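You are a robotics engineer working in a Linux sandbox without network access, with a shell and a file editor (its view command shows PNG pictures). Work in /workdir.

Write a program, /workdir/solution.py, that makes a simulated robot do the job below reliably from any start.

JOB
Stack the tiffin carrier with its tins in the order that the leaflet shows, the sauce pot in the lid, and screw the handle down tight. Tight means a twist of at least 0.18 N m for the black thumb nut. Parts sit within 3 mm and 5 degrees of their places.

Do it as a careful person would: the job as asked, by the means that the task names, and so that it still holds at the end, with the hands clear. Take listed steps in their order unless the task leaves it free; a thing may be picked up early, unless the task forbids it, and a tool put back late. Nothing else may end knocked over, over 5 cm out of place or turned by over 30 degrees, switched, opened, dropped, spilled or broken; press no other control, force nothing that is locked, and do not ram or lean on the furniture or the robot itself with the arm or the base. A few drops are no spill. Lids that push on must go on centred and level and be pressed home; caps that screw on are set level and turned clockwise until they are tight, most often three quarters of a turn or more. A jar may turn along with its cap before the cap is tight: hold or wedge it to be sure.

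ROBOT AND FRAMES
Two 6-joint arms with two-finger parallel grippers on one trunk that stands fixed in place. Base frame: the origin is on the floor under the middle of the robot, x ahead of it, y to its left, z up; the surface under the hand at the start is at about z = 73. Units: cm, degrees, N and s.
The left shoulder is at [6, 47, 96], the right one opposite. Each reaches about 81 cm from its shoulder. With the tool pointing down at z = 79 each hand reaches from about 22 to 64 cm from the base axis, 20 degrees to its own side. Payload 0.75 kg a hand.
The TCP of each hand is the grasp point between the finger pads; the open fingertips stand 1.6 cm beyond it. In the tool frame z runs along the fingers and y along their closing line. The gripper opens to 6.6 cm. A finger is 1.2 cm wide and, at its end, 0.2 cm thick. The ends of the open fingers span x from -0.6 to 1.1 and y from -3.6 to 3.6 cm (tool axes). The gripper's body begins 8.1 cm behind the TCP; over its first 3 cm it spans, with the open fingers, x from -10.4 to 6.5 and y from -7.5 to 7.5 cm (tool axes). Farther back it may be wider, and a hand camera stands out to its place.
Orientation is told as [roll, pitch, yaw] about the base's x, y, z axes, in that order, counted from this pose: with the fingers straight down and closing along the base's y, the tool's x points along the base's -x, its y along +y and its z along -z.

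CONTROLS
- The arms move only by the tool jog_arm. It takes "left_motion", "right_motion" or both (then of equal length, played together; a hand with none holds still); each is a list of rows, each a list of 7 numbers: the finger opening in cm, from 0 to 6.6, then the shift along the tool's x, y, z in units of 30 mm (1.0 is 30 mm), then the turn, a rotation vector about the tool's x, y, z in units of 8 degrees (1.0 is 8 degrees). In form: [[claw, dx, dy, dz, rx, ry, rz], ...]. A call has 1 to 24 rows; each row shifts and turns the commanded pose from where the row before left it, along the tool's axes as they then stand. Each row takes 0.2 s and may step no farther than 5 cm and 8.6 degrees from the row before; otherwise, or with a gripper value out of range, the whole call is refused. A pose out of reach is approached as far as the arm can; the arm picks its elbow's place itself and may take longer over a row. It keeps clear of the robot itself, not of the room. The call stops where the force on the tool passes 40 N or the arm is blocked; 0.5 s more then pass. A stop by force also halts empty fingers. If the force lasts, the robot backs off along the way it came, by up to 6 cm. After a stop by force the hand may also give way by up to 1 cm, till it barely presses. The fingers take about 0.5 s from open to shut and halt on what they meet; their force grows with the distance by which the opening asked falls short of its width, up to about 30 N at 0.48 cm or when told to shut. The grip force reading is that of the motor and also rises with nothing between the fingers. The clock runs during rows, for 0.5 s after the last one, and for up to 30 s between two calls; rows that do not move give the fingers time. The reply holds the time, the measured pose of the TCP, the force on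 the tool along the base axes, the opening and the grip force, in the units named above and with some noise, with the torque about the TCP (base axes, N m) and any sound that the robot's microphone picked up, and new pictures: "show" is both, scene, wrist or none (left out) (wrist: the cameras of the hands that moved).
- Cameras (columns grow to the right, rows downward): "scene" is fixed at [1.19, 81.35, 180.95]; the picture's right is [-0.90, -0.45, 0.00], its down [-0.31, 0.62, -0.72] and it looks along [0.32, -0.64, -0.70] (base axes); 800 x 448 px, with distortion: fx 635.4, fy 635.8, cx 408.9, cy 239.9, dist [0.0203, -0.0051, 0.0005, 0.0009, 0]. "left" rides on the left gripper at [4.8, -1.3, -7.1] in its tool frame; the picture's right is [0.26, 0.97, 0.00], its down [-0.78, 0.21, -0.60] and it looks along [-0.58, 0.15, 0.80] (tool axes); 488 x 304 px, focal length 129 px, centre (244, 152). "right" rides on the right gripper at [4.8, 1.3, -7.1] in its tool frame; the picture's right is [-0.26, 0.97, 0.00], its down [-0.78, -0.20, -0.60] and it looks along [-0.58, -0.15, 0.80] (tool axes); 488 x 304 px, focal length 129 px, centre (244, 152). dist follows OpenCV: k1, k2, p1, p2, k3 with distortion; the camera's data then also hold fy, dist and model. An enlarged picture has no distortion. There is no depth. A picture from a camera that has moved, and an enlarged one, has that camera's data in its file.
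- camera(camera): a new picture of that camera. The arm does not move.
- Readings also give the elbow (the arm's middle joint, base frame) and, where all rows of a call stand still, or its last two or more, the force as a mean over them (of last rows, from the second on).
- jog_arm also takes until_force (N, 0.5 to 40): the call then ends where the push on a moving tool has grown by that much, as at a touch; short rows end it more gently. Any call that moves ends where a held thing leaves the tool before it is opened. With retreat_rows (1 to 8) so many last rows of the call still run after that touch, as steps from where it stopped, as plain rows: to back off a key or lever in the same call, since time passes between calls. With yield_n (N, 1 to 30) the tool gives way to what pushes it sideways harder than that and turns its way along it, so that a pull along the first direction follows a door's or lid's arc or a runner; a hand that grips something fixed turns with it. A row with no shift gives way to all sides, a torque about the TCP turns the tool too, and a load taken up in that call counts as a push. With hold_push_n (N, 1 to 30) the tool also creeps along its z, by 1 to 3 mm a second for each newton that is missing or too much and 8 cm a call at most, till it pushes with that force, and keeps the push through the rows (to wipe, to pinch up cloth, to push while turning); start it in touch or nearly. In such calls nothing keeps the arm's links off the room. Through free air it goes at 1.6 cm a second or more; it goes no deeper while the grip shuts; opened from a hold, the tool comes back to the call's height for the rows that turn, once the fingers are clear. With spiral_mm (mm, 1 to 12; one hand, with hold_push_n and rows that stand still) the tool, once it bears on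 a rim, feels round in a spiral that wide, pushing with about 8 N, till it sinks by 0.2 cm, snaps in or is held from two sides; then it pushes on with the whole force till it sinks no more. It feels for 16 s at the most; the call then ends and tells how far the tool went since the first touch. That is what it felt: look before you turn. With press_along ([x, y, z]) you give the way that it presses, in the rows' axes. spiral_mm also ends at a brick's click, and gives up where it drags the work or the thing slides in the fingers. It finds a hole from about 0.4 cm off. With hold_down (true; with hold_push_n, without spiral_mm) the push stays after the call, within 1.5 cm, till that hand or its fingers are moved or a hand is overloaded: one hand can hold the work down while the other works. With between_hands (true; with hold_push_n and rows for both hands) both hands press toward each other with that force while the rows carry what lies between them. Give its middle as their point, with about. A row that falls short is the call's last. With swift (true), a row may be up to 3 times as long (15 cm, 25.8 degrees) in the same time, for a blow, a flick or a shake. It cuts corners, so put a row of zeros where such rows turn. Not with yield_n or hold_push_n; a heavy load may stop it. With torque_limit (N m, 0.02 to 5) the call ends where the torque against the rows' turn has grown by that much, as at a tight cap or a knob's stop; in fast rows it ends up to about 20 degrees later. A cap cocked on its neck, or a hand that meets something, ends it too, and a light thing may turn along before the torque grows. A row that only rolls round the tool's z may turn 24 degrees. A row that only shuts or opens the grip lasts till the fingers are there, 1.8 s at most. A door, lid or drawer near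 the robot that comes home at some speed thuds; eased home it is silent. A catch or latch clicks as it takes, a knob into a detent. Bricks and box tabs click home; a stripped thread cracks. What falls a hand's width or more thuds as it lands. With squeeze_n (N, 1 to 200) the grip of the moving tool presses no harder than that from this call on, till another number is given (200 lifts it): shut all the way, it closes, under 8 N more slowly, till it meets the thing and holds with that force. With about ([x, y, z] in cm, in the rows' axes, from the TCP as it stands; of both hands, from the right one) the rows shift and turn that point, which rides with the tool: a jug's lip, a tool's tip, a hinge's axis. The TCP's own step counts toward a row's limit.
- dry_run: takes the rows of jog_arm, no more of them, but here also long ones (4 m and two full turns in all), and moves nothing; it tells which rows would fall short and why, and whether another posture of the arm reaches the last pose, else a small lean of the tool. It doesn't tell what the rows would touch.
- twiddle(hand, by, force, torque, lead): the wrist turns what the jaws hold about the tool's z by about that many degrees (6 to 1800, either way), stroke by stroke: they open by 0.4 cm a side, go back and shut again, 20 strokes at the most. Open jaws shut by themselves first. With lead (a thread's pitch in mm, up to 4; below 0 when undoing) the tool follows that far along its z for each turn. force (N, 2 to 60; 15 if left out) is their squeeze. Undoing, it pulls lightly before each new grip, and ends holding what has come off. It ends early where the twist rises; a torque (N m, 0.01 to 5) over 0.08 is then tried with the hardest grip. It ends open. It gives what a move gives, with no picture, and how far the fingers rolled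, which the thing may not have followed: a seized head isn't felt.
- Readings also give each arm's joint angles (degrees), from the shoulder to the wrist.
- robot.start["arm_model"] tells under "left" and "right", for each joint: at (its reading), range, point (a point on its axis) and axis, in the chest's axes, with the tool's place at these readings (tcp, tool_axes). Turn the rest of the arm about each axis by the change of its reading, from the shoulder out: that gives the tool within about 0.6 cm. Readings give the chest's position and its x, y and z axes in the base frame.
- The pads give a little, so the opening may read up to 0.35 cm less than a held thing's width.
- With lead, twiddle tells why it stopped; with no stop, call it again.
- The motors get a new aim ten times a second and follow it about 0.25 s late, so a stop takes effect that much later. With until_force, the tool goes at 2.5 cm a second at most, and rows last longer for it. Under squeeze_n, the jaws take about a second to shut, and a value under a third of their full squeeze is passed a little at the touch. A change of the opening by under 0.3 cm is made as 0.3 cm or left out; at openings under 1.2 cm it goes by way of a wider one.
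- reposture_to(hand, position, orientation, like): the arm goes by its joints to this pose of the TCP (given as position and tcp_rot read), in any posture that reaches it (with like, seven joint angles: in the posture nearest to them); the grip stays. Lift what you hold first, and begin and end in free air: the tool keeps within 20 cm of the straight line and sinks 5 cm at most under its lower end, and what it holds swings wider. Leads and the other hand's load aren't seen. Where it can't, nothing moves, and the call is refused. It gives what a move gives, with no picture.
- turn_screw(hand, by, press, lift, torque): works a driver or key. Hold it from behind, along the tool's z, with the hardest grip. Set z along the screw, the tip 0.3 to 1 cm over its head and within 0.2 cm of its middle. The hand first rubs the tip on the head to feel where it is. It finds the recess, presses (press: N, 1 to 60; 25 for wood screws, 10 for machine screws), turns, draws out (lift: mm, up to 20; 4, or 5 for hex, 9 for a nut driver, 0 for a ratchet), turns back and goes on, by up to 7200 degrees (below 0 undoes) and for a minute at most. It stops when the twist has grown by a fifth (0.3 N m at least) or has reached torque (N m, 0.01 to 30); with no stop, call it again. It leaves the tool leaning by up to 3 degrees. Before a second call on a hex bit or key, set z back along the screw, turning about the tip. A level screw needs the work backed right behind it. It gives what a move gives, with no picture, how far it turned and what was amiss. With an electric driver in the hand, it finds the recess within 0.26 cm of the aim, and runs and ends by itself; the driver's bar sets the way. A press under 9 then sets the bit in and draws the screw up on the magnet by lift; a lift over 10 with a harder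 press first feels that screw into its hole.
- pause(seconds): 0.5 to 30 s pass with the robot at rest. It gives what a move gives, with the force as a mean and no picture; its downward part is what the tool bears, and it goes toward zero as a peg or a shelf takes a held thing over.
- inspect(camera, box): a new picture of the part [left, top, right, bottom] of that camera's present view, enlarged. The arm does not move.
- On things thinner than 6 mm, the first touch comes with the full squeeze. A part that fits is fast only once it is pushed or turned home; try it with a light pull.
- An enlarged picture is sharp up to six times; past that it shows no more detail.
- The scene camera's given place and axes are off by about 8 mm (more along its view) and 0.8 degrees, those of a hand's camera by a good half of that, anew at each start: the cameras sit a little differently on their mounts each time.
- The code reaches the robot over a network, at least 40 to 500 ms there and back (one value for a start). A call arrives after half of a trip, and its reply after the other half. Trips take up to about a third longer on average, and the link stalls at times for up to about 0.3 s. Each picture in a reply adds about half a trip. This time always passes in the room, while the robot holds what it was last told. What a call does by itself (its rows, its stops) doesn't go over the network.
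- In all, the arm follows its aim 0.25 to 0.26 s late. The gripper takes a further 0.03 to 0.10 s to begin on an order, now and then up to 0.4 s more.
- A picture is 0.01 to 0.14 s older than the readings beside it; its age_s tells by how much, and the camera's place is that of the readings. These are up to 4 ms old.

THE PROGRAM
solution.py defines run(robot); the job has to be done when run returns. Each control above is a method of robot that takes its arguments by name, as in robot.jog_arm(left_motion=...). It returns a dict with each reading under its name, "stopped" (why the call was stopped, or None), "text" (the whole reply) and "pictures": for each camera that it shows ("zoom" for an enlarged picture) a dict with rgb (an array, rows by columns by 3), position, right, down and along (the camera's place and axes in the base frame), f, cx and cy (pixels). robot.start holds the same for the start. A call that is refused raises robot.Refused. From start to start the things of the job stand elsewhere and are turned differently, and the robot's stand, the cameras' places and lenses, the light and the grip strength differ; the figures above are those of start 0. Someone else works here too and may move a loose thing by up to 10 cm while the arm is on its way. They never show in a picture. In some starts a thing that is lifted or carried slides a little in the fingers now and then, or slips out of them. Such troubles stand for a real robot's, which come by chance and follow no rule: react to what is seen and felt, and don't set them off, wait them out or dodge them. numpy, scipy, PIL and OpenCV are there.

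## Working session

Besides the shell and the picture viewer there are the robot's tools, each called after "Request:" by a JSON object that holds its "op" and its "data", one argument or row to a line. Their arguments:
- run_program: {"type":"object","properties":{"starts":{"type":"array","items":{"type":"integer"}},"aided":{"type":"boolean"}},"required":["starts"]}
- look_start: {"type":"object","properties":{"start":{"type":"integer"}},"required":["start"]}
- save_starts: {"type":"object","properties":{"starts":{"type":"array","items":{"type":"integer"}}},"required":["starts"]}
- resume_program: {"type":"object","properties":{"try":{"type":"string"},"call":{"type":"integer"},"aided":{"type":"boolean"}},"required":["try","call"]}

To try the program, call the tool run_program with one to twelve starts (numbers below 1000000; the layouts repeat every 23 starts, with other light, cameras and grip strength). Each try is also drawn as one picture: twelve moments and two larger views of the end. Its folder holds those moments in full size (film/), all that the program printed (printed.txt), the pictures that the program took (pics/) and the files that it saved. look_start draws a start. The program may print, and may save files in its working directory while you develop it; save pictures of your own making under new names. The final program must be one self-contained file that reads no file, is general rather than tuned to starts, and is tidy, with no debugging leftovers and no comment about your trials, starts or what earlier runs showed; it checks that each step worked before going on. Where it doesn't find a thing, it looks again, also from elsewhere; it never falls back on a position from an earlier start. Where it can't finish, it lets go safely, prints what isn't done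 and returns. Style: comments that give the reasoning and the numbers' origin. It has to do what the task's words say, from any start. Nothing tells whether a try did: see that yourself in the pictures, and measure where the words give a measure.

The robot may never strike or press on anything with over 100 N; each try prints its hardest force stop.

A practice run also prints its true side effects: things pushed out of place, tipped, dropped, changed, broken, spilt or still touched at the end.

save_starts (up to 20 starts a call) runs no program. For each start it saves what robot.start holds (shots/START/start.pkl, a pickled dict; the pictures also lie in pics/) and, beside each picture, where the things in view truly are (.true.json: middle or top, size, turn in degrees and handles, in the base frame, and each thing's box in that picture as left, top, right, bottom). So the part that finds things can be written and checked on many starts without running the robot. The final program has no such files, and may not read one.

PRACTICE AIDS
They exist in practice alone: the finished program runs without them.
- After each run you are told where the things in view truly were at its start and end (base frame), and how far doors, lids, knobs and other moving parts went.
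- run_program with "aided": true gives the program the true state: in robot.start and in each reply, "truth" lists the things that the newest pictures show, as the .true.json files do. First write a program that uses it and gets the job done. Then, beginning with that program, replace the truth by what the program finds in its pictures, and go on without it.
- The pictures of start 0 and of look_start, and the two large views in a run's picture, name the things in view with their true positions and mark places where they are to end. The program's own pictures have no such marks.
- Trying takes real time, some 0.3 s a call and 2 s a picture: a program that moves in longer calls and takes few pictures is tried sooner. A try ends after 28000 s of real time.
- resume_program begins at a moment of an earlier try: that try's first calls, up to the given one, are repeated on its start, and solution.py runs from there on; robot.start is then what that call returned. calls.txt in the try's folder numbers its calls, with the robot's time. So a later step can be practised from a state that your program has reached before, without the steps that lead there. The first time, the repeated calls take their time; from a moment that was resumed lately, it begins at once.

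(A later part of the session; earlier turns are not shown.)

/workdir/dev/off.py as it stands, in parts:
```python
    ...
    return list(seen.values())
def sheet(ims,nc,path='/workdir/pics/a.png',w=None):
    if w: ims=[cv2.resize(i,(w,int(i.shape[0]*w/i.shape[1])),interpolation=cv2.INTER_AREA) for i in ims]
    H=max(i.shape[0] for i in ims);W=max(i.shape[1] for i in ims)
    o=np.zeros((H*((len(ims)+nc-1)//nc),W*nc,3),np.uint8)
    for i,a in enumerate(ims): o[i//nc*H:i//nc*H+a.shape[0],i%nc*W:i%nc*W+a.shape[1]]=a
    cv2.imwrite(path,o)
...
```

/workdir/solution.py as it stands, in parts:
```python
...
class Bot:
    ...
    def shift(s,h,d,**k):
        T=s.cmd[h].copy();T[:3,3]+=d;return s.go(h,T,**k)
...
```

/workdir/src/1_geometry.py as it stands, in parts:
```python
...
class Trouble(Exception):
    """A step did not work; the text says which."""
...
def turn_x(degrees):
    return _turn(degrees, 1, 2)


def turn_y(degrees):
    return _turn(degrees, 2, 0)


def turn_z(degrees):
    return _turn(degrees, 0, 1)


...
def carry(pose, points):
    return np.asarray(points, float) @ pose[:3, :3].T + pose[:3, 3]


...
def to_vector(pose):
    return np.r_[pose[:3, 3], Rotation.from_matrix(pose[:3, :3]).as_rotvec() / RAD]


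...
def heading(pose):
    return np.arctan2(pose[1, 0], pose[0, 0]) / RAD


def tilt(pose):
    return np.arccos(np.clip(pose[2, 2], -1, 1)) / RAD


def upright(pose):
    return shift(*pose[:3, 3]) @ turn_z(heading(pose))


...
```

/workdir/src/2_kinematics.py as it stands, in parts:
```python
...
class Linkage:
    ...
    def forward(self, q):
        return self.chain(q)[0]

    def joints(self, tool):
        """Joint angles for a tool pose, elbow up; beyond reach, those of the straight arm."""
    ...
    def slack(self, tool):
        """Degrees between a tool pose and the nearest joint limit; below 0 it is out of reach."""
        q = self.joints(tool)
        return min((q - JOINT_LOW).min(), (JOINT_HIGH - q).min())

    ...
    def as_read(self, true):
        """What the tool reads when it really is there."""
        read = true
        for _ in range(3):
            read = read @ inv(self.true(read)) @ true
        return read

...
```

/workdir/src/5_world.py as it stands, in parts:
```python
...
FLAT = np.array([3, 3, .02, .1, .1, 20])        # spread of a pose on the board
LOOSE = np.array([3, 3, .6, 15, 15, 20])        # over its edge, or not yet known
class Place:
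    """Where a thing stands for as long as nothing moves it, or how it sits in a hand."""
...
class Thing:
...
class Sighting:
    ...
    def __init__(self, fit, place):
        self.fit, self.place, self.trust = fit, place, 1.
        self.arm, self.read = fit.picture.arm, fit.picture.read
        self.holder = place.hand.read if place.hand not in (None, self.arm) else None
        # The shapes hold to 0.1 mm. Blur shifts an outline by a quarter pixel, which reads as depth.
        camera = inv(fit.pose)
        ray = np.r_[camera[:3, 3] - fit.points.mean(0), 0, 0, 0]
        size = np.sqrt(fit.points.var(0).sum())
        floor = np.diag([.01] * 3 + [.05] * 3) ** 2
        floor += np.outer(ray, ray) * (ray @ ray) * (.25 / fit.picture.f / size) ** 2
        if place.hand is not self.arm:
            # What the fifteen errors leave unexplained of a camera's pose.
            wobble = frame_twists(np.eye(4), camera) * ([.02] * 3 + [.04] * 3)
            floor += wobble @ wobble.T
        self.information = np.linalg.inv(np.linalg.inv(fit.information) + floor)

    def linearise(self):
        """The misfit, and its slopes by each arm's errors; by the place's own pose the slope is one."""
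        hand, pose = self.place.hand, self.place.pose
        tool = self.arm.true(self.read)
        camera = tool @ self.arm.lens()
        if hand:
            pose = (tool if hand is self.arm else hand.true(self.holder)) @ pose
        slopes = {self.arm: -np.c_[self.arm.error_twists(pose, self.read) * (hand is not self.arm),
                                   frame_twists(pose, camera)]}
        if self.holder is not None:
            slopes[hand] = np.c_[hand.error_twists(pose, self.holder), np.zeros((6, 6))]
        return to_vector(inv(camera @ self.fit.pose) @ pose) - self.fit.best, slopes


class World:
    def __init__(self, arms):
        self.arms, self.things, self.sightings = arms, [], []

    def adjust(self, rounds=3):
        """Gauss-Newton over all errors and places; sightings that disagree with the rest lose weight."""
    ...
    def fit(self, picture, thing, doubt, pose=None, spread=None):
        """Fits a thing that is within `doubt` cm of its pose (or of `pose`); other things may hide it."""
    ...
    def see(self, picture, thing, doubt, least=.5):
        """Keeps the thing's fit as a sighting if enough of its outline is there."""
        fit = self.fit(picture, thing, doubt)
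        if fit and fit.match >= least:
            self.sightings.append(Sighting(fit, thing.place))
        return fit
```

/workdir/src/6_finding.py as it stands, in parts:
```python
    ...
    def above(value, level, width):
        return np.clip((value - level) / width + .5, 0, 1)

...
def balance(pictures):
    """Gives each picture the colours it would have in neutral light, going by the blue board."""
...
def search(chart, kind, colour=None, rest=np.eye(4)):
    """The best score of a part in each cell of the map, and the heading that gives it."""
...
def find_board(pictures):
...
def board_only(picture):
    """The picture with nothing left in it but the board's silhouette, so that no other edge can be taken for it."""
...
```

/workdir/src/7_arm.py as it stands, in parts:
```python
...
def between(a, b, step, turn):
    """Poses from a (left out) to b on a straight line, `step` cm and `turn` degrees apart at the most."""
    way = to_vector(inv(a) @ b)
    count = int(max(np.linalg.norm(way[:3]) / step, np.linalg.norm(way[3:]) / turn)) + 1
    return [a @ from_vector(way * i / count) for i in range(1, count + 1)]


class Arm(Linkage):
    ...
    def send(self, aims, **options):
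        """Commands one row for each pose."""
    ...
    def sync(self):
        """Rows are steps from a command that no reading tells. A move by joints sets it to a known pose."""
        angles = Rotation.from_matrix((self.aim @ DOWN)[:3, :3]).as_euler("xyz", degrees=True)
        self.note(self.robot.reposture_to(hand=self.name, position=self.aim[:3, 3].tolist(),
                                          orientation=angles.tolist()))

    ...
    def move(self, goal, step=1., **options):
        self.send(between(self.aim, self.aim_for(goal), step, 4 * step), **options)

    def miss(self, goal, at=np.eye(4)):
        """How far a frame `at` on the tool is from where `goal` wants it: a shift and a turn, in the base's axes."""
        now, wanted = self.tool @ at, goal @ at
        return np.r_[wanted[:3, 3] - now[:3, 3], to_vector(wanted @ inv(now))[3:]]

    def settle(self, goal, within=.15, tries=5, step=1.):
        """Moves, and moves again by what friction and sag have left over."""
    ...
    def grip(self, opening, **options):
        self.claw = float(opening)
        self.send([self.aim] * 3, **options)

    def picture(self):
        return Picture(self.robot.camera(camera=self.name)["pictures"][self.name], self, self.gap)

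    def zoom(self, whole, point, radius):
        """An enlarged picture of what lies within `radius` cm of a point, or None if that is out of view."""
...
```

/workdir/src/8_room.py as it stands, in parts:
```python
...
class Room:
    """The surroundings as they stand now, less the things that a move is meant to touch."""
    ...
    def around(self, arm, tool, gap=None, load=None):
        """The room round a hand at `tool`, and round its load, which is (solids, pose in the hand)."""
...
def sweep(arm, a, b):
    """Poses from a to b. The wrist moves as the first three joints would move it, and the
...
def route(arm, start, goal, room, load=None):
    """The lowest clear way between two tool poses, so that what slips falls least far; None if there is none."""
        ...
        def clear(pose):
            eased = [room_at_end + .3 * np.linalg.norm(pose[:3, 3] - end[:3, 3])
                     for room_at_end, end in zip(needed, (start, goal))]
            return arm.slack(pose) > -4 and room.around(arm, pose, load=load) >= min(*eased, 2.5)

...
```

```bash
cd /workdir; python - <<'E'
s=open('src/5_world.py').read()
s=s.replace("self.fit, self.place, self.trust = fit, place, 1.","self.pose, self.best, self.place, self.trust = fit.pose, fit.best, place, 1.")
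s=s.replace("to_vector(inv(camera @ self.fit.pose) @ pose) - self.fit.best","to_vector(inv(camera @ self.pose) @ pose) - self.best")
s=s.replace("self.arms, self.things, self.sightings = arms, [], []","self.arms, self.things, self.sightings, self.board = arms, [], [], None")
s+='''    def forget(self, place):
        self.sightings = [s for s in self.sightings if s.place is not place]

    def refine(self, pictures, thing, doubts, least=.5):
        """Fits a thing in all pictures, ever more narrowly; returns the fits that were good enough."""
        earlier = len(self.sightings)
        for doubt in doubts:
            del self.sightings[earlier:]
            fits = [self.see(picture, thing, doubt, least) for picture in pictures]
            self.adjust()
        return [fit for fit in fits if fit and fit.match >= least]

    def inside(self, points):
        """How far within the board's edge points lie, seen from above."""
        return ([44, 17] - np.abs(carry(inv(self.board.pose), points)[..., :2])).min(-1)


'''
s=s.replace("        return fit\n\n\n    def forget","        return fit\n\n    def forget")
open('src/5_world.py','w').write(s)
E
cat > src/9_job.py <<'E'
# ---------------------------------------------------------------------------
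# Looking round
# ---------------------------------------------------------------------------

PARKED = np.array([0., -30., 110., 0., 100., 0.])       # joints: the hand high up, ahead of its shoulder
# Views of the right arm that cover its half of the table from above the rods, with the wrist
# turned enough to tell its errors apart: the TCP's place, its heading, and leans ahead and aside.
VIEWS = [((31, -42, 103), 0, 0, 0), ((51, -42, 103), 0, 8, 0), ((44, -30, 102), 100, 0, 12),
         ((50, -17, 103), 15, 15, 0), ((46, -13, 103), 15, 52, 0), ((33, -13, 103), 0, 0, -8),
         ((42, -26, 102), -75, 0, -10)]
PARTS = [(colour + " tin", "tin") for colour in TIN_COLOURS] + [
    ("lid", "lid"), ("frame", "frame"), ("pot", "pot"), ("handle", "handle"), ("nut 1", "nut"), ("nut 2", "nut")]
GRID = np.dstack([*(np.indices(MAP_SIZE) * CELL + CORNER[:, None, None]), np.full(MAP_SIZE, BOARD_TOP)])


def view_pose(arm, place, yaw, ahead, aside):
    return (shift(*np.multiply(place, [1, arm.side, 1])) @ turn_z(arm.side * yaw) @ turn_y(-ahead)
            @ turn_x(arm.side * aside) @ DOWN)


def feet(thing):
    """Points that must be on the board for a thing to stand flat on it."""
    return carry(thing.pose, RODS if thing.kind == "handle" else np.zeros((1, 3)))


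class Scout:
    """Finds the things and keeps track of them."""

    def __init__(self, robot):
        self.left, self.right = self.arms = [Arm(robot, "left"), Arm(robot, "right")]
        self.world, self.part = World(self.arms), {}

    def survey(self):
        for arm in self.arms:
            # Tipping the shoulder back lifts the hand, also from the edge of its reach.
            arm.send(sweep(arm, arm.aim, arm.forward(arm.joints(arm.aim) + [0, -10, 0, 0, 5, 0])))
        pictures = []
        for arm in (self.right, self.left):
            arm.send(sweep(arm, arm.aim, arm.forward(PARKED)))
            arm.sync()
        for arm in self.arms:
            for view in VIEWS:
                arm.send(sweep(arm, arm.aim, view_pose(arm, *view)))
                pictures.append(arm.picture())
            arm.send(sweep(arm, arm.aim, arm.forward(PARKED)))
        self.calibrate(pictures)
        chart = Map(pictures)
        for name, kind in PARTS:
            self.part[name] = Thing(name, kind, None)
            if not self.find(self.part[name], chart):
                raise Trouble(f"the {name} is not to be seen")

    def calibrate(self, pictures):
        """The board's straight edges, seen in many postures, give the arms' errors."""
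        world = self.world
        balance(pictures)
        world.board = Thing("board", "board", Place(find_board(pictures), [3, 3, .01, .02, .02, 3]))
        world.things.append(world.board)
        world.refine([board_only(picture) for picture in pictures], world.board, (6, 3), .25)
        world.sightings.clear()
        if len(world.refine(pictures, world.board, (1.5, .7), .25)) < len(pictures) / 2:
            raise Trouble("the board's edges don't match the pictures")

    def find(self, thing, chart):
        """Searches the map for a thing, where nothing else is known to be."""
        world = self.world
        score, headings = search(chart, thing.kind, thing.name.split()[0])
        free = world.inside(GRID) > -13
        for other in world.things:
            if other not in (thing, world.board) and not other.place.hand:
                reach = {"nut": 2.2, "pot": 3, "handle": 1.5}.get(other.kind, 5.5)
                free &= np.linalg.norm(GRID[..., :2] - other.pose[:2, 3], axis=2) > reach
        cell = np.unravel_index(np.where(free, score, -9).argmax(), MAP_SIZE)
        pose = shift(*GRID[cell]) @ turn_z(headings[cell])
        thing.place = Place(pose, LOOSE)
        if thing not in world.things:
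            world.things.append(thing)
        fits = world.refine(chart.pictures, thing, (1.2, .5), .4)
        if world.inside(feet(thing)).min() > .8 and tilt(thing.pose) < 4:
            thing.place.guess, thing.place.spread = shift(z=BOARD_TOP - thing.pose[2, 3]) @ upright(thing.pose), FLAT
            world.adjust()
        print(thing.name, round(score[cell], 2), thing.pose[:3, 3], round(heading(thing.pose)), round(tilt(thing.pose), 1), np.array([f.match for f in fits]))
        return score[cell] > .7


E
cat > dev/mk.sh <<'E'
#!/bin/bash
# mk.sh tail.py : build solution.py from src + dev harness + tail
cd /workdir; cat src/[1-9]*.py dev/harness.py dev/$1 > solution.py
E
chmod +x dev/mk.sh
cat > dev/harness.py <<'E'
import pickle, time, sys, os, glob, traceback
np.set_printoptions(precision=2, suppress=True, linewidth=200)
class Counted:
    def __init__(s, robot, n=0): s.r, s.n, s.start, s.Refused, s.last = robot, n, robot.start, robot.Refused, robot.start
    def __getattr__(s, k):
        f = getattr(s.r, k)
        def call(**a):
            s.n += 1; s.last = f(**a); return s.last
        return call
class _P(pickle.Pickler):
    def persistent_id(s, o):
        if isinstance(o, Counted): return 'robot'
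        if isinstance(o, type) and o.__name__ in globals() and globals()[o.__name__] is o and o.__module__ == Counted.__module__: return 'c:' + o.__name__
        if isinstance(o, dict) and 'pictures' in o: return 'reply'
def save(job, tag=''):
    rb = job.arms[0].robot
    with open(f'state_{rb.n}.pkl', 'wb') as f: _P(f).dump(job)
    print('SAVED', rb.n, tag)
def load(robot, path, cls=None):
    rb = Counted(robot, int(path.split('_')[-1][:-4])) if robot else None
    class U(pickle.Unpickler):
        def persistent_load(s, p): return rb if p == 'robot' else (robot.start if robot else {}) if p == 'reply' else globals()[p[2:]]
    job = U(open(path, 'rb')).load()
    if cls: job.__class__ = cls
    for t in job.world.things:
        if not getattr(t, 'stack', None): t.solids = tuple(SHAPES[t.kind])
    return job
def pp(T): return '%s h%.1f t%.1f' % (T[:3, 3], heading(T), tilt(T))
E
cat > dev/e1.py <<'E'
def run(robot):
    job = Scout(Counted(robot)); t0=time.time()
    job.survey(); print('t',time.time()-t0); save(job,'survey')
    for a in job.arms: print(a.errors, a.joints(a.read)-PARKED)
    a=job.right
    for k in range(2):
        a.sync(); print(a.reply['time'],a.joints(a.read)-PARKED)
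    print(a.reply['text'])
E
dev/mk.sh e1.py
```

```text
(no output)
```

Request:
{"op": "run_program", "data": {
  "starts": [5],
  "aided": true
}}

```text
start 5: the program ran to its end; ended at 74 s after 39 calls; force stops 0; side effects: none; picture: runs/014_start5/film.png
truly, at the start (base frame, cm): green enamel tin middle [38.0, -26.8, 75.6], turned -90.0 degrees; red enamel tin middle [53.5, 14.2, 75.6], turned -90.0 degrees; white enamel tin middle [53.5, -26.8, 75.6], turned -90.0 degrees; yellow enamel tin middle [32.9, 17.9, 75.6], turned 98.0 degrees; carrier lid middle [51.8, 36.0, 74.6], turned -157.0 degrees; orange sauce pot middle [37.8, 34.1, 75.1], turned -163.0 degrees; carrier handle middle [51.4, -48.8, 76.4], turned -21.0 degrees; black thumb nut middle [37.8, -45.9, 74.8], turned 65.0 degrees; black thumb nut middle [32.9, -45.1, 74.8], turned -177.0 degrees; carrier frame middle [47.5, -6.3, 83.0], turned -90.0 degrees; blue prep board middle [44.5, -6.3, 73.4], turned -90.0 degrees; tiffin leaflet middle [74.8, -8.6, 86.3], turned -91.0 degrees
truly, at the end (base frame, cm): green enamel tin middle [38.0, -26.8, 75.6], turned -90.0 degrees; red enamel tin middle [53.5, 14.2, 75.6], turned -90.0 degrees; white enamel tin middle [53.5, -26.8, 75.6], turned -90.0 degrees; yellow enamel tin middle [32.9, 17.9, 75.6], turned 98.0 degrees; carrier lid middle [51.8, 36.0, 74.6], turned -157.0 degrees; orange sauce pot middle [37.8, 34.1, 75.1], turned -163.0 degrees; carrier handle middle [51.4, -48.8, 76.4], turned -21.0 degrees; black thumb nut middle [37.8, -45.9, 74.8], turned 65.0 degrees; black thumb nut middle [32.9, -45.1, 74.8], turned -177.0 degrees
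green tin 1.44 [ 38.11 -26.99  73.8 ] 90 0.0 [0.95 0.91 0.86 0.75 0.93 0.86]
red tin 1.46 [53.77 13.95 73.79] 90 0.1 [0.9  1.   0.8  0.92 0.98 0.89 0.89 0.9 ]
white tin 1.53 [ 53.6  -27.07  73.8 ] 90 0.1 [0.88 0.94 0.85 0.88 0.88 0.86 0.93 0.89]
yellow tin 1.51 [33.13 17.78 73.8 ] 98 0.0 [0.88 0.86 0.9  0.89 0.88 0.86]
lid 1.59 [52.14 35.82 73.78] 23 0.0 [0.82 0.89 0.85 0.87 0.95 0.96 0.82 0.82 0.9 ]
frame 1.32 [47.72 -6.47 73.81] 90 0.2 [0.95 0.91 0.95 0.9  0.9  1.   1.   0.95 0.92 0.76 0.95]
pot 1.55 [38.13 33.98 73.81] -4 0.0 [1.   1.   0.9  0.89 0.85]
handle 1.3 [ 51.47 -49.11  73.81] 159 0.8 [0.89 0.69 0.94 0.96 0.92 0.97]
nut 1 1.68 [ 33.03 -45.15  73.89] 0 4.0 [1.   0.94 1.  ]
nut 2 1.53 [ 37.74 -46.02  73.95] 0 5.6 [0.94 0.88 1.  ]
t 68.02415227890015
SAVED 37 survey
[ 0.    0.1  -0.15 -0.8  -0.98 -1.45 -0.05  0.01  0.13  0.05  0.56  0.29  0.44 -0.01 -0.09] [-0.42  0.89 -0.23  0.2  -0.26 -0.69]
[-0.1   0.14 -0.3  -0.67  0.43  2.03  0.04  0.02 -0.08  0.21  0.07 -0.34  0.14 -0.07  0.03] [ 0.57  0.63 -0.02 -0.4  -0.31  0.8 ]
73.3 [ 0.44  0.43  0.28 -0.3  -0.1   0.59]
74.2 [ 0.44  0.43  0.28 -0.3  -0.1   0.59]
time: 74.2
left_position: [25.83, 46.93, 109.87]
left_tcp_rot: [0.1, 0.7, 0.3]
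left_ft_force: [0.2, -0.5, 0.2]
left_ft_torque: [0.01, -0.04, 0.01]
left_finger_gap: 6.59
left_grip_force: 0.1
left_joint angles: [0.3, -29.4, 0.0, 110.2, -0.1, 99.9, 0.5]
left_elbow: [-3.51, 47.1, 125.11]
right_position: [25.8, -46.95, 109.9]
right_tcp_rot: [-0.3, 0.6, -0.2]
right_ft_force: [1.5, 0.3, 0.6]
right_ft_torque: [-0.02, -0.05, -0.02]
right_finger_gap: 6.59
right_grip_force: 0.0
right_joint angles: [0.4, -29.5, 0.0, 110.2, -0.3, 99.9, 0.5]
right_elbow: [-3.61, -47.11, 125.0]
chest position: [-0.01, 0.0, 96.0]
chest axes: [[1.0, 0.0, 0.0], [0.0, 1.0, 0.0], [0.0, 0.0, 1.0]]
```

```bash
cd /workdir; cat > dev/e2.py <<'E'
IN_HAND=np.array([.4,.4,.4,5,5,5])
def pinch(radius, azimuth, z, spin, lean):
    return turn_z(azimuth) @ shift(radius, 0, z) @ turn_z(spin) @ DOWN @ turn_y(lean) @ shift(-.2, 0, -1.6)
def st(a,tag,goal=None):
    print(tag,a.robot.n,a.reply['time'],'F',a.force,'gap',a.gap,a.reply[a.name+'_grip_force'],'lag',a.aim[:3,3]-a.read[:3,3],'' if goal is None else a.miss(goal))
class J(Scout):
    def travel(s,arm,goal,load=None,*out):
        t0=time.time();poses=route(arm,arm.tool,goal,Room(s.world,*out),load);print('route',len(poses),max(p[2,3] for p in poses),time.time()-t0)
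        aims=[shift(z=.4)@arm.as_read(p) for p in poses]
        arm.send(between(arm.aim,aims[0],3,7)+aims[1:])
    def look(s,arm,*things,doubts=(.8,.3)):
        p=arm.picture()
        for t in things:
            f=s.world.refine([p],t,doubts,.4);print('  look',t.name,[round(x.match,2) for x in f],[len(x.points) for x in f],pp(t.pose),'trust',round(s.world.sightings[-1].trust,2))
        return p
    def pick(s,arm,thing,local,opening,up=2):
        s.travel(arm,shift(z=5)@thing.pose@local);st(arm,'pre',shift(z=5)@thing.pose@local)
        s.look(arm,thing);goal=thing.pose@local
        arm.claw=opening;arm.settle(shift(z=2)@goal);st(arm,'above',shift(z=2)@goal)
        arm.settle(goal);st(arm,'at',goal)
        arm.grip(0);st(arm,'shut',goal)
        thing.place=Place(inv(arm.tool)@thing.pose,IN_HAND,arm)
        arm.settle(shift(z=up)@goal,.3);st(arm,'up',shift(z=up)@goal)
        s.look(arm,thing);print('in hand',to_vector(inv(thing.place.guess)@thing.place.pose))
    def put(s,arm,thing,pose,opening):
        goal=pose@inv(thing.place.pose)
        s.travel(arm,shift(z=2)@goal,(thing.solids,thing.place.pose));s.look(arm,thing)
        goal=pose@inv(thing.place.pose)
        arm.settle(shift(z=.8)@goal);st(arm,'above',shift(z=.8)@goal)
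        arm.move(goal);st(arm,'at',goal)
        arm.grip(opening);thing.place=Place(pose,FLAT);arm.move(shift(z=5)@goal);arm.grip(OPEN);s.look(arm,thing)
def run(robot):
    job=load(robot,'/workdir/runs/014_start5/state_37.pkl',J);a=job.right;F=job.part['frame']
    local=pinch(7.4,180,16.2,-90,0);print(a.joints(F.pose@local))
    job.pick(a,F,local,3.,1.5)
    job.put(a,F,shift(41,-9,BOARD_TOP)@turn_z(130),3.)
    G=job.part['green tin']
    for az in (90,270):
        local=pinch(5.36,az,2.35,90,0);print(a.joints(G.pose@local),a.slack(G.pose@local),Room(job.world,G).around(a,G.pose@local,3.))
        if a.slack(G.pose@local)>0:break
    job.pick(a,G,local,3.)
    for flip in (0,180):
        goal=F.pose@turn_z(flip)@shift(z=ROD_TOP+2.5-2.28)@inv(G.place.pose);print(a.joints(goal))
        if 0<a.joints(goal)[5]:break
    job.travel(a,goal,(G.solids,G.place.pose));st(a,'hover',goal)
    a.settle(goal);st(a,'hover',goal)
    p=job.look(a,G,F);save(job,'hover')
    for x in RODS: a.zoom(p,carry(F.pose,x+[0,0,ROD_TOP+1.5]),2.5)
E
dev/mk.sh e2.py
```

```text
(no output)
```

Request:
{"op": "resume_program", "data": {
  "try": "014_start5",
  "call": 37,
  "aided": true
}}

```text
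start 5: the program crashed; ended at 82 s after 16 calls; force stops 0; side effects: tiffin frame is still touched; picture: runs/015_start5/film.png
truly, at the start (base frame, cm): green enamel tin middle [38.0, -26.8, 75.6], turned -90.0 degrees; red enamel tin middle [53.5, 14.2, 75.6], turned -90.0 degrees; white enamel tin middle [53.5, -26.8, 75.6], turned -90.0 degrees; yellow enamel tin middle [32.9, 17.9, 75.6], turned 98.0 degrees; carrier lid middle [51.8, 36.0, 74.6], turned -157.0 degrees; orange sauce pot middle [37.8, 34.1, 75.1], turned -163.0 degrees; carrier handle middle [51.4, -48.8, 76.4], turned -21.0 degrees; black thumb nut middle [37.8, -45.9, 74.8], turned 65.0 degrees; black thumb nut middle [32.9, -45.1, 74.8], turned -177.0 degrees; carrier frame middle [47.5, -6.3, 83.0], turned -90.0 degrees; blue prep board middle [44.5, -6.3, 73.4], turned -90.0 degrees; tiffin leaflet middle [74.8, -8.6, 86.3], turned -91.0 degrees
truly, at the end (base frame, cm): green enamel tin middle [38.0, -26.8, 75.6], turned -90.0 degrees; red enamel tin middle [53.5, 14.2, 75.6], turned -90.0 degrees; white enamel tin middle [53.5, -26.8, 75.6], turned -90.0 degrees; yellow enamel tin middle [32.9, 17.9, 75.6], turned 98.0 degrees; carrier lid middle [51.8, 36.0, 74.6], turned -157.0 degrees; orange sauce pot middle [37.8, 34.1, 75.1], turned -163.0 degrees; carrier handle middle [51.4, -48.8, 76.4], turned -21.0 degrees; black thumb nut middle [37.8, -45.9, 74.8], turned 65.0 degrees; black thumb nut middle [32.9, -45.1, 74.8], turned -177.0 degrees; carrier frame middle [47.8, -6.7, 84.2], turned -91.0 degrees; blue prep board middle [44.5, -6.3, 73.4], turned -90.0 degrees; tiffin leaflet middle [74.8, -8.6, 86.3], turned -91.0 degrees
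[  38.56   38.34   59.74    0.04   81.77 -141.2 ]
route 27 110.53235751767603 0.03556227684020996
pre 39 69.5 F [-7.1 -4.5 -2.8] gap 6.59 0.2 lag [0.33 0.22 0.87] [ 0.33  0.22  0.47  0.95 -0.99  0.09]
  look frame [np.float64(0.87)] [183] [47.73 -6.49 73.81] h89.7 t0.2 trust 0.62
above 45 74.8 F [ 2.6  1.9 -3.2] gap 3.01 0.1 lag [0.34 0.27 2.37] [ 0.01  0.01  0.26  0.23 -0.19 -0.  ]
at 49 78.6 F [ 2.2  1.4 -0.2] gap 3.01 0.1 lag [0.2  0.05 1.25] [ 0.05  0.03 -0.1  -0.18  0.19 -0.15]
shut 50 80.0 F [-5.1 -2.9 -0.6] gap 0.5 31.9 lag [0.3  0.09 1.26] [ 0.15  0.07 -0.1   0.13 -0.1   0.06]
up 52 82.0 F [-7.  -5.6 -7.4] gap 0.51 32.0 lag [0.33 0.39 1.67] [-0.08  0.08  0.01  0.23  0.01  0.09]
  look frame [np.float64(0.92)] [221] [48.07 -7.15 74.91] h89.2 t1.7 trust 1.0
in hand [-0.61 -0.07 -0.27  0.02  1.73 -0.48]
Traceback (most recent call last):
  File "solution.py", line 1080, in run
    job.put(a,F,shift(41,-9,BOARD_TOP)@turn_z(130),3.)
    ~~~~~~~^^^^^^^^^^^^^^^^^^^^^^^^^^^^^^^^^^^^^^^^^^^
  File "solution.py", line 1071, in put
    s.travel(arm,shift(z=2)@goal,(thing.solids,thing.place.pose));s.look(arm,thing)
    ~~~~~~~~^^^^^^^^^^^^^^^^^^^^^^^^^^^^^^^^^^^^^^^^^^^^^^^^^^^^^
  File "solution.py", line 1052, in travel
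    t0=time.time();poses=route(arm,arm.tool,goal,Room(s.world,*out),load);print('route',len(poses),max(p[2,3] for p in poses),time.time()-t0)
                                                                                        ~~~^^^^^^^
TypeError: object of type 'NoneType' has no len()
```

```bash
cd /workdir; sed -i 's/local=pinch(7.4,180,16.2,-90,0)/local=pinch(7.4,180,16.2,90,0)/' dev/e2.py
cat >> dev/harness.py <<'E'
_note = Arm.note
def _logged(self, reply):
    _note(self, reply); self.pending = True
_send = Arm.send
def _send2(self, aims, **k):
    try: _send(self, aims, **k)
    finally:
        import json
        open('moves.jsonl', 'a').write(json.dumps(dict(arm=self.name, n=self.robot.n, t=self.reply['time'], aims=[self.joints(a).round(3).tolist() for a in aims[-6:]], read=self.joints(self.read).round(3).tolist(), q=self.reply[self.name + '_joint angles'], F=self.force.tolist(), gap=self.gap, stop=self.reply['stopped'])) + '\n')
Arm.send = _send2
E
dev/mk.sh e2.py
```

```text
(no output)
```

Request:
{"op": "resume_program", "data": {
  "try": "014_start5",
  "call": 37,
  "aided": true
}}

```text
start 5: the program ran to its end; ended at 123 s after 49 calls; force stops 0; side effects: tiffin green is still touched; picture: runs/016_start5/film.png
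truly, at the start (base frame, cm): green enamel tin middle [38.0, -26.8, 75.6], turned -90.0 degrees; red enamel tin middle [53.5, 14.2, 75.6], turned -90.0 degrees; white enamel tin middle [53.5, -26.8, 75.6], turned -90.0 degrees; yellow enamel tin middle [32.9, 17.9, 75.6], turned 98.0 degrees; carrier lid middle [51.8, 36.0, 74.6], turned -157.0 degrees; orange sauce pot middle [37.8, 34.1, 75.1], turned -163.0 degrees; carrier handle middle [51.4, -48.8, 76.4], turned -21.0 degrees; black thumb nut middle [37.8, -45.9, 74.8], turned 65.0 degrees; black thumb nut middle [32.9, -45.1, 74.8], turned -177.0 degrees; carrier frame middle [47.5, -6.3, 83.0], turned -90.0 degrees; blue prep board middle [44.5, -6.3, 73.4], turned -90.0 degrees; tiffin leaflet middle [74.8, -8.6, 86.3], turned -91.0 degrees
truly, at the end (base frame, cm): green enamel tin middle [41.1, -8.8, 94.8], turned -48.0 degrees; red enamel tin middle [53.5, 14.2, 75.6], turned -90.0 degrees; white enamel tin middle [53.5, -26.8, 75.6], turned -90.0 degrees; yellow enamel tin middle [32.9, 17.9, 75.6], turned 98.0 degrees; carrier lid middle [51.8, 36.0, 74.6], turned -157.0 degrees; orange sauce pot middle [37.8, 34.1, 75.1], turned -163.0 degrees; carrier handle middle [51.4, -48.8, 76.4], turned -21.0 degrees; black thumb nut middle [37.8, -45.9, 74.8], turned 65.0 degrees; black thumb nut middle [32.9, -45.1, 74.8], turned -177.0 degrees; carrier frame middle [42.1, -8.1, 83.0], turned -58.0 degrees; blue prep board middle [44.5, -6.3, 73.4], turned -90.0 degrees; tiffin leaflet middle [74.8, -8.6, 86.3], turned -91.0 degrees
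2.39 38.53]
route 23 110.60508145781733 0.026781797409057617
pre 38 67.9 F [-8.3 -4.8 -1.6] gap 6.59 0.1 lag [0.34 0.32 0.92] [ 0.34  0.32  0.52  1.17 -1.39 -0.31]
  look frame [np.float64(0.93)] [205] [47.74 -6.48 73.81] h89.8 t0.1 trust 0.97
above 44 73.0 F [ 0.4  0.2 -3.1] gap 3.01 0.1 lag [0.24 0.29 2.45] [ 0.02  0.03  0.1   0.21 -0.2  -0.07]
at 49 77.6 F [-7.5 -6.3 -0.6] gap 3.01 0.0 lag [0.25 0.18 0.97] [-0.02 -0.04 -0.14 -0.2   0.08 -0.01]
shut 50 79.1 F [-6.8 -5.4  0.4] gap 0.5 31.5 lag [0.27 0.25 0.96] [-0.    0.03 -0.15  0.   -0.01 -0.01]
up 55 83.8 F [ 8.9  7.4 -4.6] gap 0.51 32.0 lag [0.27 0.22 3.15] [ 0.06 -0.06  0.23  0.12 -0.4   0.02]
  look frame [np.float64(0.96)] [236] [47.56 -7.03 74.76] h89.7 t2.1 trust 1.0
in hand [-0.6  -0.01 -0.16 -0.01  2.11 -0.03]
route 6 93.64914968889258 0.010702371597290039
  look frame [] [] [ 41.04 -10.27  74.03] h129.0 t2.6 trust 1.0
above 61 89.4 F [ 7.7  7.  -5.7] gap 0.51 32.0 lag [0.31 0.11 2.71] [ 0.03 -0.    0.05 -0.13  0.07 -0.17]
at 62 90.2 F [ 7.9  6.9 -3.6] gap 0.51 32.0 lag [0.29 0.17 2.22] [-0.03  0.06 -0.49 -0.11  0.35  0.12]
  look frame [] [] [41.42 -8.69 73.8 ] h132.1 t0.0 trust 1.0
[ 36.53  19.95 124.51   0.01  35.52 126.83] 21.517787837279997 5.0
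route 25 96.57170102260899 0.03400588035583496
pre 68 101.9 F [1.  0.7 2.6] gap 6.59 0.0 lag [ 0.02 -0.05  0.03] [ 0.02 -0.05 -0.38  0.37 -0.24 -0.35]
  look green tin [np.float64(0.79)] [134] [ 38.14 -27.    73.79] h89.6 t0.0 trust 0.45
above 70 103.9 F [0.6 0.6 2.1] gap 3.01 0.0 lag [ 0.07 -0.06  0.06] [ 0.05 -0.01  0.03  0.09  0.04  0.12]
at 74 107.7 F [-3.4 -2.   1.5] gap 3.01 0.1 lag [0.41 0.53 0.4 ] [ 0.02  0.12  0.01  0.17 -0.28 -0.01]
shut 75 109.1 F [-2.7 -3.2  0.2] gap 0.29 32.1 lag [0.39 0.48 0.39] [ 0.    0.07 -0.    0.27 -0.18 -0.01]
up 77 111.2 F [ 0.   0.  -6.9] gap 0.29 32.2 lag [0.82 0.65 1.32] [ 0.12 -0.01 -0.01  0.2  -0.26 -0.08]
  look green tin [np.float64(0.76)] [126] [ 38.24 -26.91  75.33] h90.1 t2.2 trust 1.0
in hand [-0.01 -0.22 -0.45 -2.15  0.72  0.45]
[47.23 24.19 73.09  0.66 84.96 95.51]
route 24 101.8173076146628 0.060430288314819336
hover 79 117.3 F [ 1.2  0.  -0.4] gap 0.29 32.3 lag [0.02 0.09 0.41] [ 0.02  0.09  0.01  0.73 -0.46  0.06]
hover 84 121.6 F [ 0.9  2.5 -4.6] gap 0.29 31.9 lag [0.35 0.27 2.38] [ 0.03  0.12 -0.03  0.32 -0.03  0.17]
  look green tin [np.float64(0.81)] [146] [41.26 -9.   92.65] h131.5 t3.7 trust 0.92
  look frame [np.float64(0.43)] [42] [41.5  -9.07 73.8 ] h130.9 t0.0 trust 0.87
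SAVED 85 hover
```

```bash
cd /workdir; cat > dev/m.py <<'E'
import sys,glob,cv2,numpy as np
# m.py run_dir [ncols width] patterns...
d=glob.glob('/workdir/runs/'+sys.argv[1]+'*')[0];nc=int(sys.argv[2]);w=int(sys.argv[3]);fs=[]
for p in sys.argv[4:]: fs+=sorted(glob.glob(f'{d}/{p}' if '/' in p else f'{d}/pics/{p}*.png'))
ims=[]
for f in fs:
    i=cv2.imread(f);i=cv2.resize(i,(w,int(i.shape[0]*w/i.shape[1])),interpolation=cv2.INTER_AREA if w<i.shape[1] else cv2.INTER_CUBIC);cv2.putText(i,f.split('/')[-1][:-4],(3,14),0,.5,(0,0,255),1);ims.append(i)
H=max(i.shape[0] for i in ims);o=np.zeros((H*((len(ims)+nc-1)//nc),w*nc,3),np.uint8)
for k,a in enumerate(ims): o[k//nc*H:k//nc*H+a.shape[0],k%nc*w:k%nc*w+w]=a
cv2.imwrite('/workdir/pics/a.png',o);print(len(fs))
E
ls runs/016_start5/pics/*.png | xargs -n1 basename | tr '\n' ' '; python dev/m.py 016_start5 3 488 0[1-9] 00[1-9]
```

```text
051_right.png 070_right.png 073_right.png 082_right.png 086_right.png 096_right.png 104_right.png 105_zoom.png 6
```

View /workdir/pics/a.png

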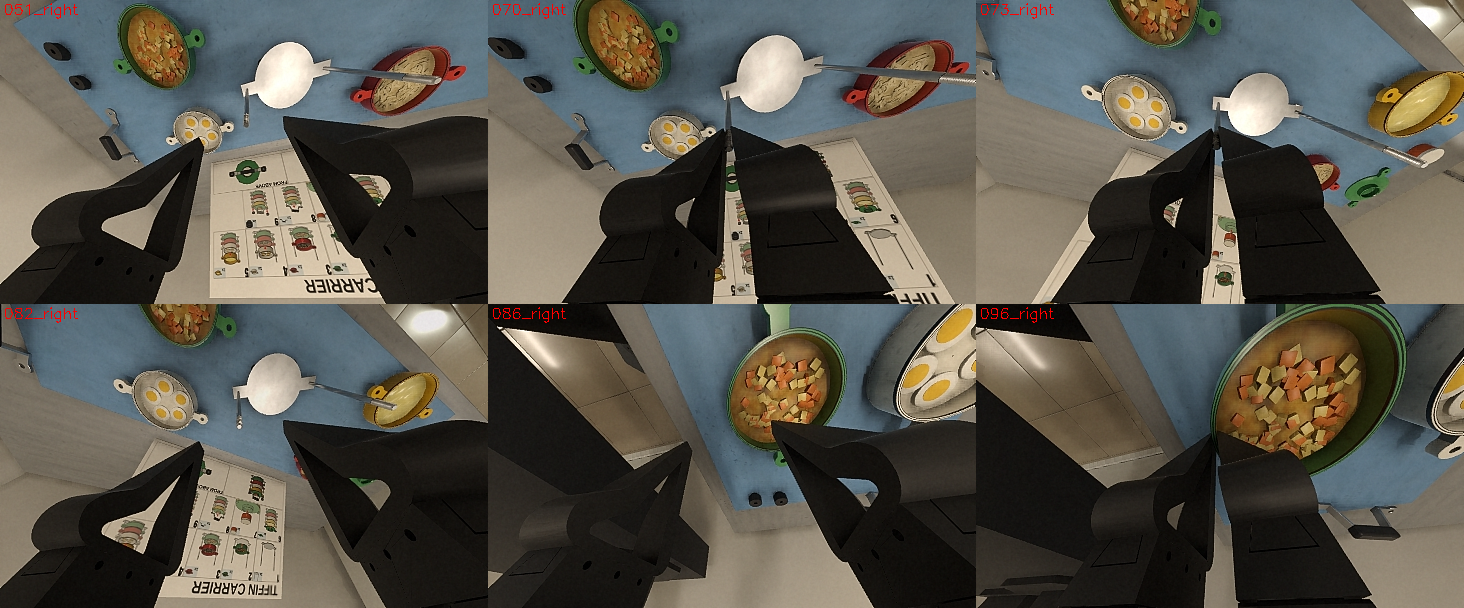

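```bash
cd /workdir; python dev/m.py 016_start5 2 700 104 105 'film/end*' ; ls runs/016_start5/film
```

```text
2
00_59s.png
01_68s.png
02_73s.png
03_73s.png
04_79s.png
05_86s.png
06_92s.png
07_101s.png
08_107s.png
09_107s.png
10_117s.png
11_123s.png
```

View /workdir/pics/a.png

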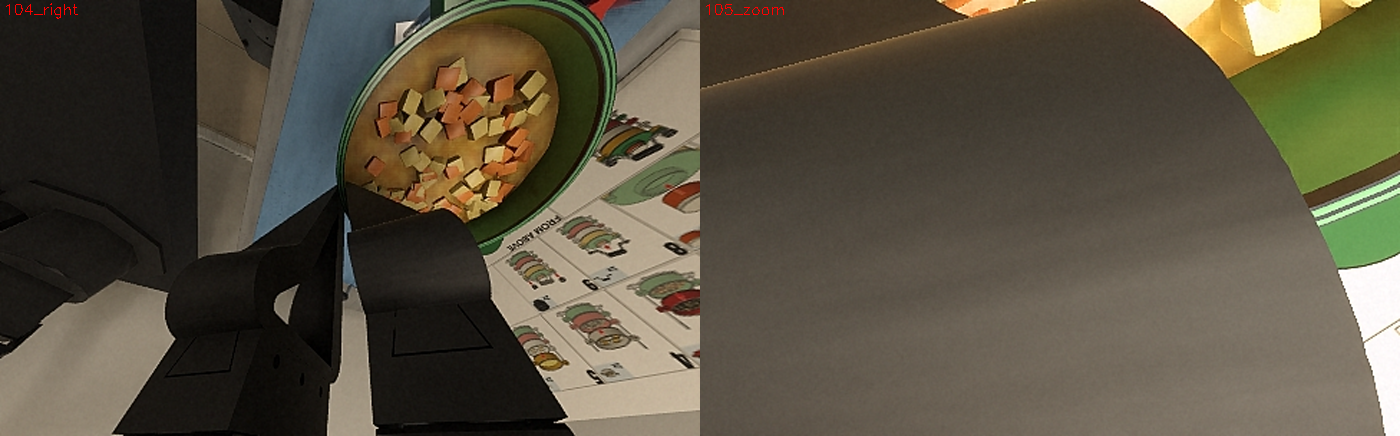

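```bash
cd /workdir; python - <<'E'
import json,numpy as np
np.set_printoptions(precision=2,suppress=True,linewidth=200,floatmode='fixed',sign=' ')
L=[json.loads(l) for l in open('runs/016_start5/moves.jsonl')]
pa=pr=None
for l in L:
    a=np.array(l['aims'][-1]);r=np.array(l['read'])
    if pa is not None: print(l['n'],len(l['aims']),'da',np.clip(a-pa,-9,9),'dr',np.clip(r-pr,-9,9),'r-a',r-a)
    pa,pr=a,r
E
```

```text
40 3 da [ 0.02 -0.42  5.52  0.05 -6.89  0.32] dr [ 0.02  0.24  4.47 -0.06 -7.15  0.56] r-a [-0.02  1.07 -0.02 -0.18  0.11 -0.10]
41 1 da [-0.00 -0.48  0.70  0.12  0.44 -0.24] dr [-0.01 -0.02  0.77  0.24  0.06 -0.02] r-a [-0.02  1.54  0.06 -0.06 -0.26  0.12]
42 1 da [ 0.00 -0.44 -0.12 -0.12  0.39 -0.21] dr [ 0.00 -0.07  0.27 -0.16  0.42 -0.29] r-a [-0.02  1.91  0.45 -0.11 -0.24  0.04]
43 1 da [ 0.00 -0.34 -0.42  0.05 -0.03  0.07] dr [-0.01 -0.01 -0.36  0.06  0.45 -0.01] r-a [-0.04  2.24  0.51 -0.09  0.24 -0.04]
44 1 da [ 0.01 -0.35 -0.02 -0.02 -0.50  0.08] dr [ 0.02 -0.19 -0.14 -0.06 -0.25  0.02] r-a [-0.04  2.39  0.39 -0.13  0.50 -0.10]
45 2 da [-0.00  0.09  3.50  0.04 -3.88  0.05] dr [-0.01 -0.13  2.99  0.03 -4.00  0.04] r-a [-0.04  2.17 -0.12 -0.15  0.37 -0.11]
46 1 da [ 0.00  0.41  0.16  0.01  0.28  0.02] dr [ 0.03 -0.09  0.53 -0.02 -0.30  0.03] r-a [-0.01  1.67  0.25 -0.18 -0.21 -0.09]
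47 1 da [-0.03  0.52 -0.40  0.04  0.59 -0.02] dr [-0.00 -0.00  0.00  0.14  0.52 -0.02] r-a [ 0.02  1.15  0.65 -0.08 -0.27 -0.09]
48 1 da [-0.02  0.53 -0.41 -0.10  0.06  0.00] dr [-0.00 -0.02  0.02 -0.14 -0.02  0.02] r-a [ 0.04  0.59  1.08 -0.12 -0.36 -0.07]
49 1 da [-0.02  0.56 -0.44  0.04  0.09 -0.02] dr [-0.04  0.48 -0.56  0.14  0.11 -0.06] r-a [ 0.02  0.50  0.96 -0.01 -0.34 -0.12]
50 3 da [ 0.00  0.00  0.00  0.00  0.00  0.00] dr [-0.01  0.02 -0.06 -0.10  0.24  0.01] r-a [ 0.02  0.52  0.90 -0.11 -0.10 -0.11]
51 2 da [ 0.02 -0.26 -2.12 -0.01  2.37  0.04] dr [ 0.02  0.27 -2.04 -0.11  2.47  0.06] r-a [ 0.02  1.05  0.98 -0.22 -0.00 -0.08]
52 1 da [ 0.00 -0.57  0.00  0.10 -0.14 -0.03] dr [ 0.03  0.02 -0.16 -0.06  0.05  0.03] r-a [ 0.04  1.64  0.83 -0.38  0.19 -0.02]
53 1 da [-0.03 -0.59  0.15  0.16 -0.19 -0.06] dr [ 0.01  0.00  0.02  0.04 -0.30  0.01] r-a [ 0.08  2.23  0.70 -0.50  0.08  0.04]
54 1 da [-0.04 -0.57  0.09  0.12  0.13 -0.06] dr [-0.00 -0.03  0.02  0.06  0.09 -0.01] r-a [ 0.12  2.77  0.62 -0.56  0.04  0.10]
55 1 da [-0.04 -0.54  0.06  0.06  0.04 -0.05] dr [-0.00 -0.21 -0.08  0.22  0.25 -0.02] r-a [ 0.15  3.09  0.48 -0.41  0.25  0.13]
57 6 da [ 0.02 -2.15  7.45  1.52 -1.64 -9.00] dr [-0.69 -2.75  6.69  1.12 -1.61 -9.00] r-a [-0.56  2.50 -0.28 -0.81  0.28  0.61]
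59 1 da [ 0.56 -1.89  2.34  0.83 -2.93 -0.73] dr [ 1.10 -1.45  2.52  1.22 -2.75 -1.10] r-a [-0.02  2.94 -0.10 -0.42  0.46  0.24]
60 1 da [-0.55 -0.46 -0.15 -0.36 -0.19  0.37] dr [-0.29 -0.66  0.29 -0.34 -0.58  0.24] r-a [ 0.24  2.75  0.34 -0.39  0.08  0.11]
61 1 da [-0.26  0.14 -0.38 -0.05  0.36  0.14] dr [-0.24 -0.01 -0.03  0.00  0.04 -0.04] r-a [ 0.26  2.60  0.69 -0.35 -0.25 -0.07]
62 1 da [-0.01  0.37  0.82 -0.05 -1.06  0.12] dr [-0.03 -0.07  0.62 -0.19 -0.78  0.27] r-a [ 0.23  2.17  0.49 -0.48  0.03  0.07]
63 3 da [ 0.00  0.00  0.00  0.00  0.00  0.00] dr [ 0.01 -0.01 -0.05  0.31 -0.01 -0.15] r-a [ 0.24  2.16  0.44 -0.17  0.02 -0.08]
64 5 da [ 0.01 -0.29 -8.08 -0.22  8.79  0.38] dr [-0.03 -0.70 -7.04  0.03  8.04  0.39] r-a [ 0.20  1.75  1.48  0.08 -0.73 -0.07]
65 3 da [ 0.00  0.00  0.00  0.00  0.00  0.00] dr [-0.00 -0.11 -0.28  0.01  0.30  0.01] r-a [ 0.20  1.64  1.20  0.09 -0.43 -0.06]
68 6 da [-1.42 -9.00  9.00 -2.28 -9.00  9.00] dr [-1.45 -9.00  9.00 -2.57 -9.00  9.00] r-a [ 0.18  0.27 -0.35 -0.20  0.50 -0.04]
70 4 da [-0.20  4.85  1.59  0.23 -6.83  0.05] dr [-0.08  4.84  1.65  0.05 -6.85  0.45] r-a [ 0.29  0.26 -0.29 -0.39  0.47  0.35]
71 2 da [-0.11  3.22  0.33  0.19 -3.57 -0.40] dr [-0.23  3.20  0.71  0.34 -4.02 -0.73] r-a [ 0.18  0.23  0.09 -0.24  0.02  0.02]
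72 1 da [ 0.11  0.02 -0.39 -0.19  0.46  0.38] dr [-0.09  0.00  0.10  0.25 -0.07 -0.19] r-a [-0.01  0.21  0.59  0.20 -0.51 -0.55]
73 1 da [ 0.19  0.02 -0.49 -0.43  0.54  0.55] dr [ 0.12  0.02 -0.22 -0.86  0.53  1.43] r-a [-0.09  0.22  0.87 -0.24 -0.52  0.32]
74 1 da [ 0.08  0.00 -0.28  0.42  0.00 -0.86] dr [-0.07  0.04 -0.34  0.48  0.35 -1.06] r-a [-0.24  0.25  0.81 -0.18 -0.17  0.12]
75 3 da [ 0.00  0.00  0.00  0.00  0.00  0.00] dr [ 0.13  0.03 -0.09 -0.24  0.03  0.33] r-a [-0.11  0.28  0.72 -0.42 -0.13  0.45]
76 2 da [ 0.02 -3.24 -0.29  0.16  3.23 -0.09] dr [ 0.13 -1.70 -0.20  0.06  2.84  0.00] r-a [ 0.01  1.83  0.81 -0.53 -0.52  0.54]
77 2 da [-0.12 -1.52 -0.12  0.14  0.39 -0.13] dr [ 0.03 -1.58 -0.11  0.12  0.77 -0.06] r-a [ 0.15  1.76  0.82 -0.54 -0.14  0.61]
79 6 da [ 9.00  9.00 -9.00  0.14  9.00 -9.00] dr [ 9.00  7.98 -9.00  0.53  9.00 -9.00] r-a [ 0.01  0.57 -0.09 -0.16  0.37  0.09]
80 1 da [-0.01 -0.46  0.70  0.16 -1.08 -0.11] dr [ 0.02  0.08  0.50 -0.01 -0.88  0.11] r-a [ 0.04  1.11 -0.28 -0.32  0.57  0.30]
81 1 da [-0.03 -0.53  0.17  0.17 -0.19 -0.22] dr [ 0.01 -0.12  0.53  0.28 -0.41 -0.54] r-a [ 0.08  1.51  0.08 -0.22  0.35 -0.02]
82 1 da [-0.04 -0.39 -0.38 -0.11  0.23  0.33] dr [ 0.02  0.05  0.23  0.10 -0.39  0.19] r-a [ 0.13  1.94  0.70 -0.00 -0.27 -0.16]
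83 1 da [-0.05 -0.40 -0.67 -0.21  0.64  0.14] dr [-0.05 -0.03 -0.35 -0.16  0.88  0.29] r-a [ 0.14  2.31  1.02  0.05 -0.03 -0.01]
84 1 da [-0.00 -0.38 -0.29 -0.06 -0.27 -0.15] dr [ 0.01 -0.49 -0.19 -0.25 -0.01  0.05] r-a [ 0.15  2.20  1.12 -0.14  0.23  0.19]
```

```bash
cd /workdir; cat > dev/e3.py <<'E'
def run(robot):
    job=load(robot,'/workdir/runs/016_start5/state_85.pkl');a=job.right
    a.move(shift(z=2)@a.tool);q0=a.joints(a.aim)
    w=np.array([.2,.4,.25,.2,.2,.2])
    seq=[0,1,2,3,4,5,6,5,4,3,2,1,0,-1,-2,-3,-2,-1,0,1,2,3]
    for mode in (0,1):
      for k in seq:
        q=q0+k*w
        if mode==0: a.aim=a.forward(q);a.sync()
        else: a.send([a.forward(q)]*3)
        print(mode,'%2d'%k,a.reply['time'],np.round((a.joints(a.read)-q0),2),np.round(a.joints(a.read)-q,2))
E
dev/mk.sh e3.py; tail -3 runs/016_start5/calls.txt
```

```text
84 121.6 s jog_arm
85 121.8 s camera
86 122.6 s inspect
```

Request:
{"op": "resume_program", "data": {
  "try": "016_start5",
  "call": 85
}}

```text
start 5: the program crashed; ended at 122 s after 0 calls; force stops 0; side effects: tiffin green is still touched; picture: runs/017_start5/film.png
truly, at the start (base frame, cm): green enamel tin middle [38.0, -26.8, 75.6], turned -90.0 degrees; red enamel tin middle [53.5, 14.2, 75.6], turned -90.0 degrees; white enamel tin middle [53.5, -26.8, 75.6], turned -90.0 degrees; yellow enamel tin middle [32.9, 17.9, 75.6], turned 98.0 degrees; carrier lid middle [51.8, 36.0, 74.6], turned -157.0 degrees; orange sauce pot middle [37.8, 34.1, 75.1], turned -163.0 degrees; carrier handle middle [51.4, -48.8, 76.4], turned -21.0 degrees; black thumb nut middle [37.8, -45.9, 74.8], turned 65.0 degrees; black thumb nut middle [32.9, -45.1, 74.8], turned -177.0 degrees; carrier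 frame middle [47.5, -6.3, 83.0], turned -90.0 degrees; blue prep board middle [44.5, -6.3, 73.4], turned -90.0 degrees; tiffin leaflet middle [74.8, -8.6, 86.3], turned -91.0 degrees
truly, at the end (base frame, cm): green enamel tin middle [41.1, -8.8, 94.7], turned -48.0 degrees; red enamel tin middle [53.5, 14.2, 75.6], turned -90.0 degrees; white enamel tin middle [53.5, -26.8, 75.6], turned -90.0 degrees; yellow enamel tin middle [32.9, 17.9, 75.6], turned 98.0 degrees; carrier lid middle [51.8, 36.0, 74.6], turned -157.0 degrees; orange sauce pot middle [37.8, 34.1, 75.1], turned -163.0 degrees; carrier handle middle [51.4, -48.8, 76.4], turned -21.0 degrees; black thumb nut middle [37.8, -45.9, 74.8], turned 65.0 degrees; black thumb nut middle [32.9, -45.1, 74.8], turned -177.0 degrees; carrier frame middle [42.1, -8.1, 83.0], turned -58.0 degrees; blue prep board middle [44.5, -6.3, 73.4], turned -90.0 degrees; tiffin leaflet middle [74.8, -8.6, 86.3], turned -91.0 degrees
Traceback (most recent call last):
  File "solution.py", line 1056, in run
    job=load(robot,'/workdir/runs/016_start5/state_85.pkl');a=job.right
  File "solution.py", line 1039, in load
    job = U(open(path, 'rb')).load()
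  File "solution.py", line 1038, in persistent_load
    def persistent_load(s, p): return rb if p == 'robot' else (robot.start if robot else {}) if p == 'reply' else globals()[p[2:]]
                                                                                                                  ~~~~~~~~~^^^^^^^
KeyError: 'J'
```

```bash
cd /workdir; head -24 runs/017_start5/printed.txt
```

```text
Traceback (most recent call last):
  File "solution.py", line 1056, in run
    job=load(robot,'/workdir/runs/016_start5/state_85.pkl');a=job.right
  File "solution.py", line 1039, in load
    job = U(open(path, 'rb')).load()
  File "solution.py", line 1038, in persistent_load
    def persistent_load(s, p): return rb if p == 'robot' else (robot.start if robot else {}) if p == 'reply' else globals()[p[2:]]
                                                                                                                  ~~~~~~~~~^^^^^^^
KeyError: 'J'
```

```bash
cd /workdir; sed -i "s/else globals()\[p\[2:\]\]/else globals().get(p[2:], Scout)/" dev/harness.py; dev/mk.sh e3.py
```

```text
(no output)
```

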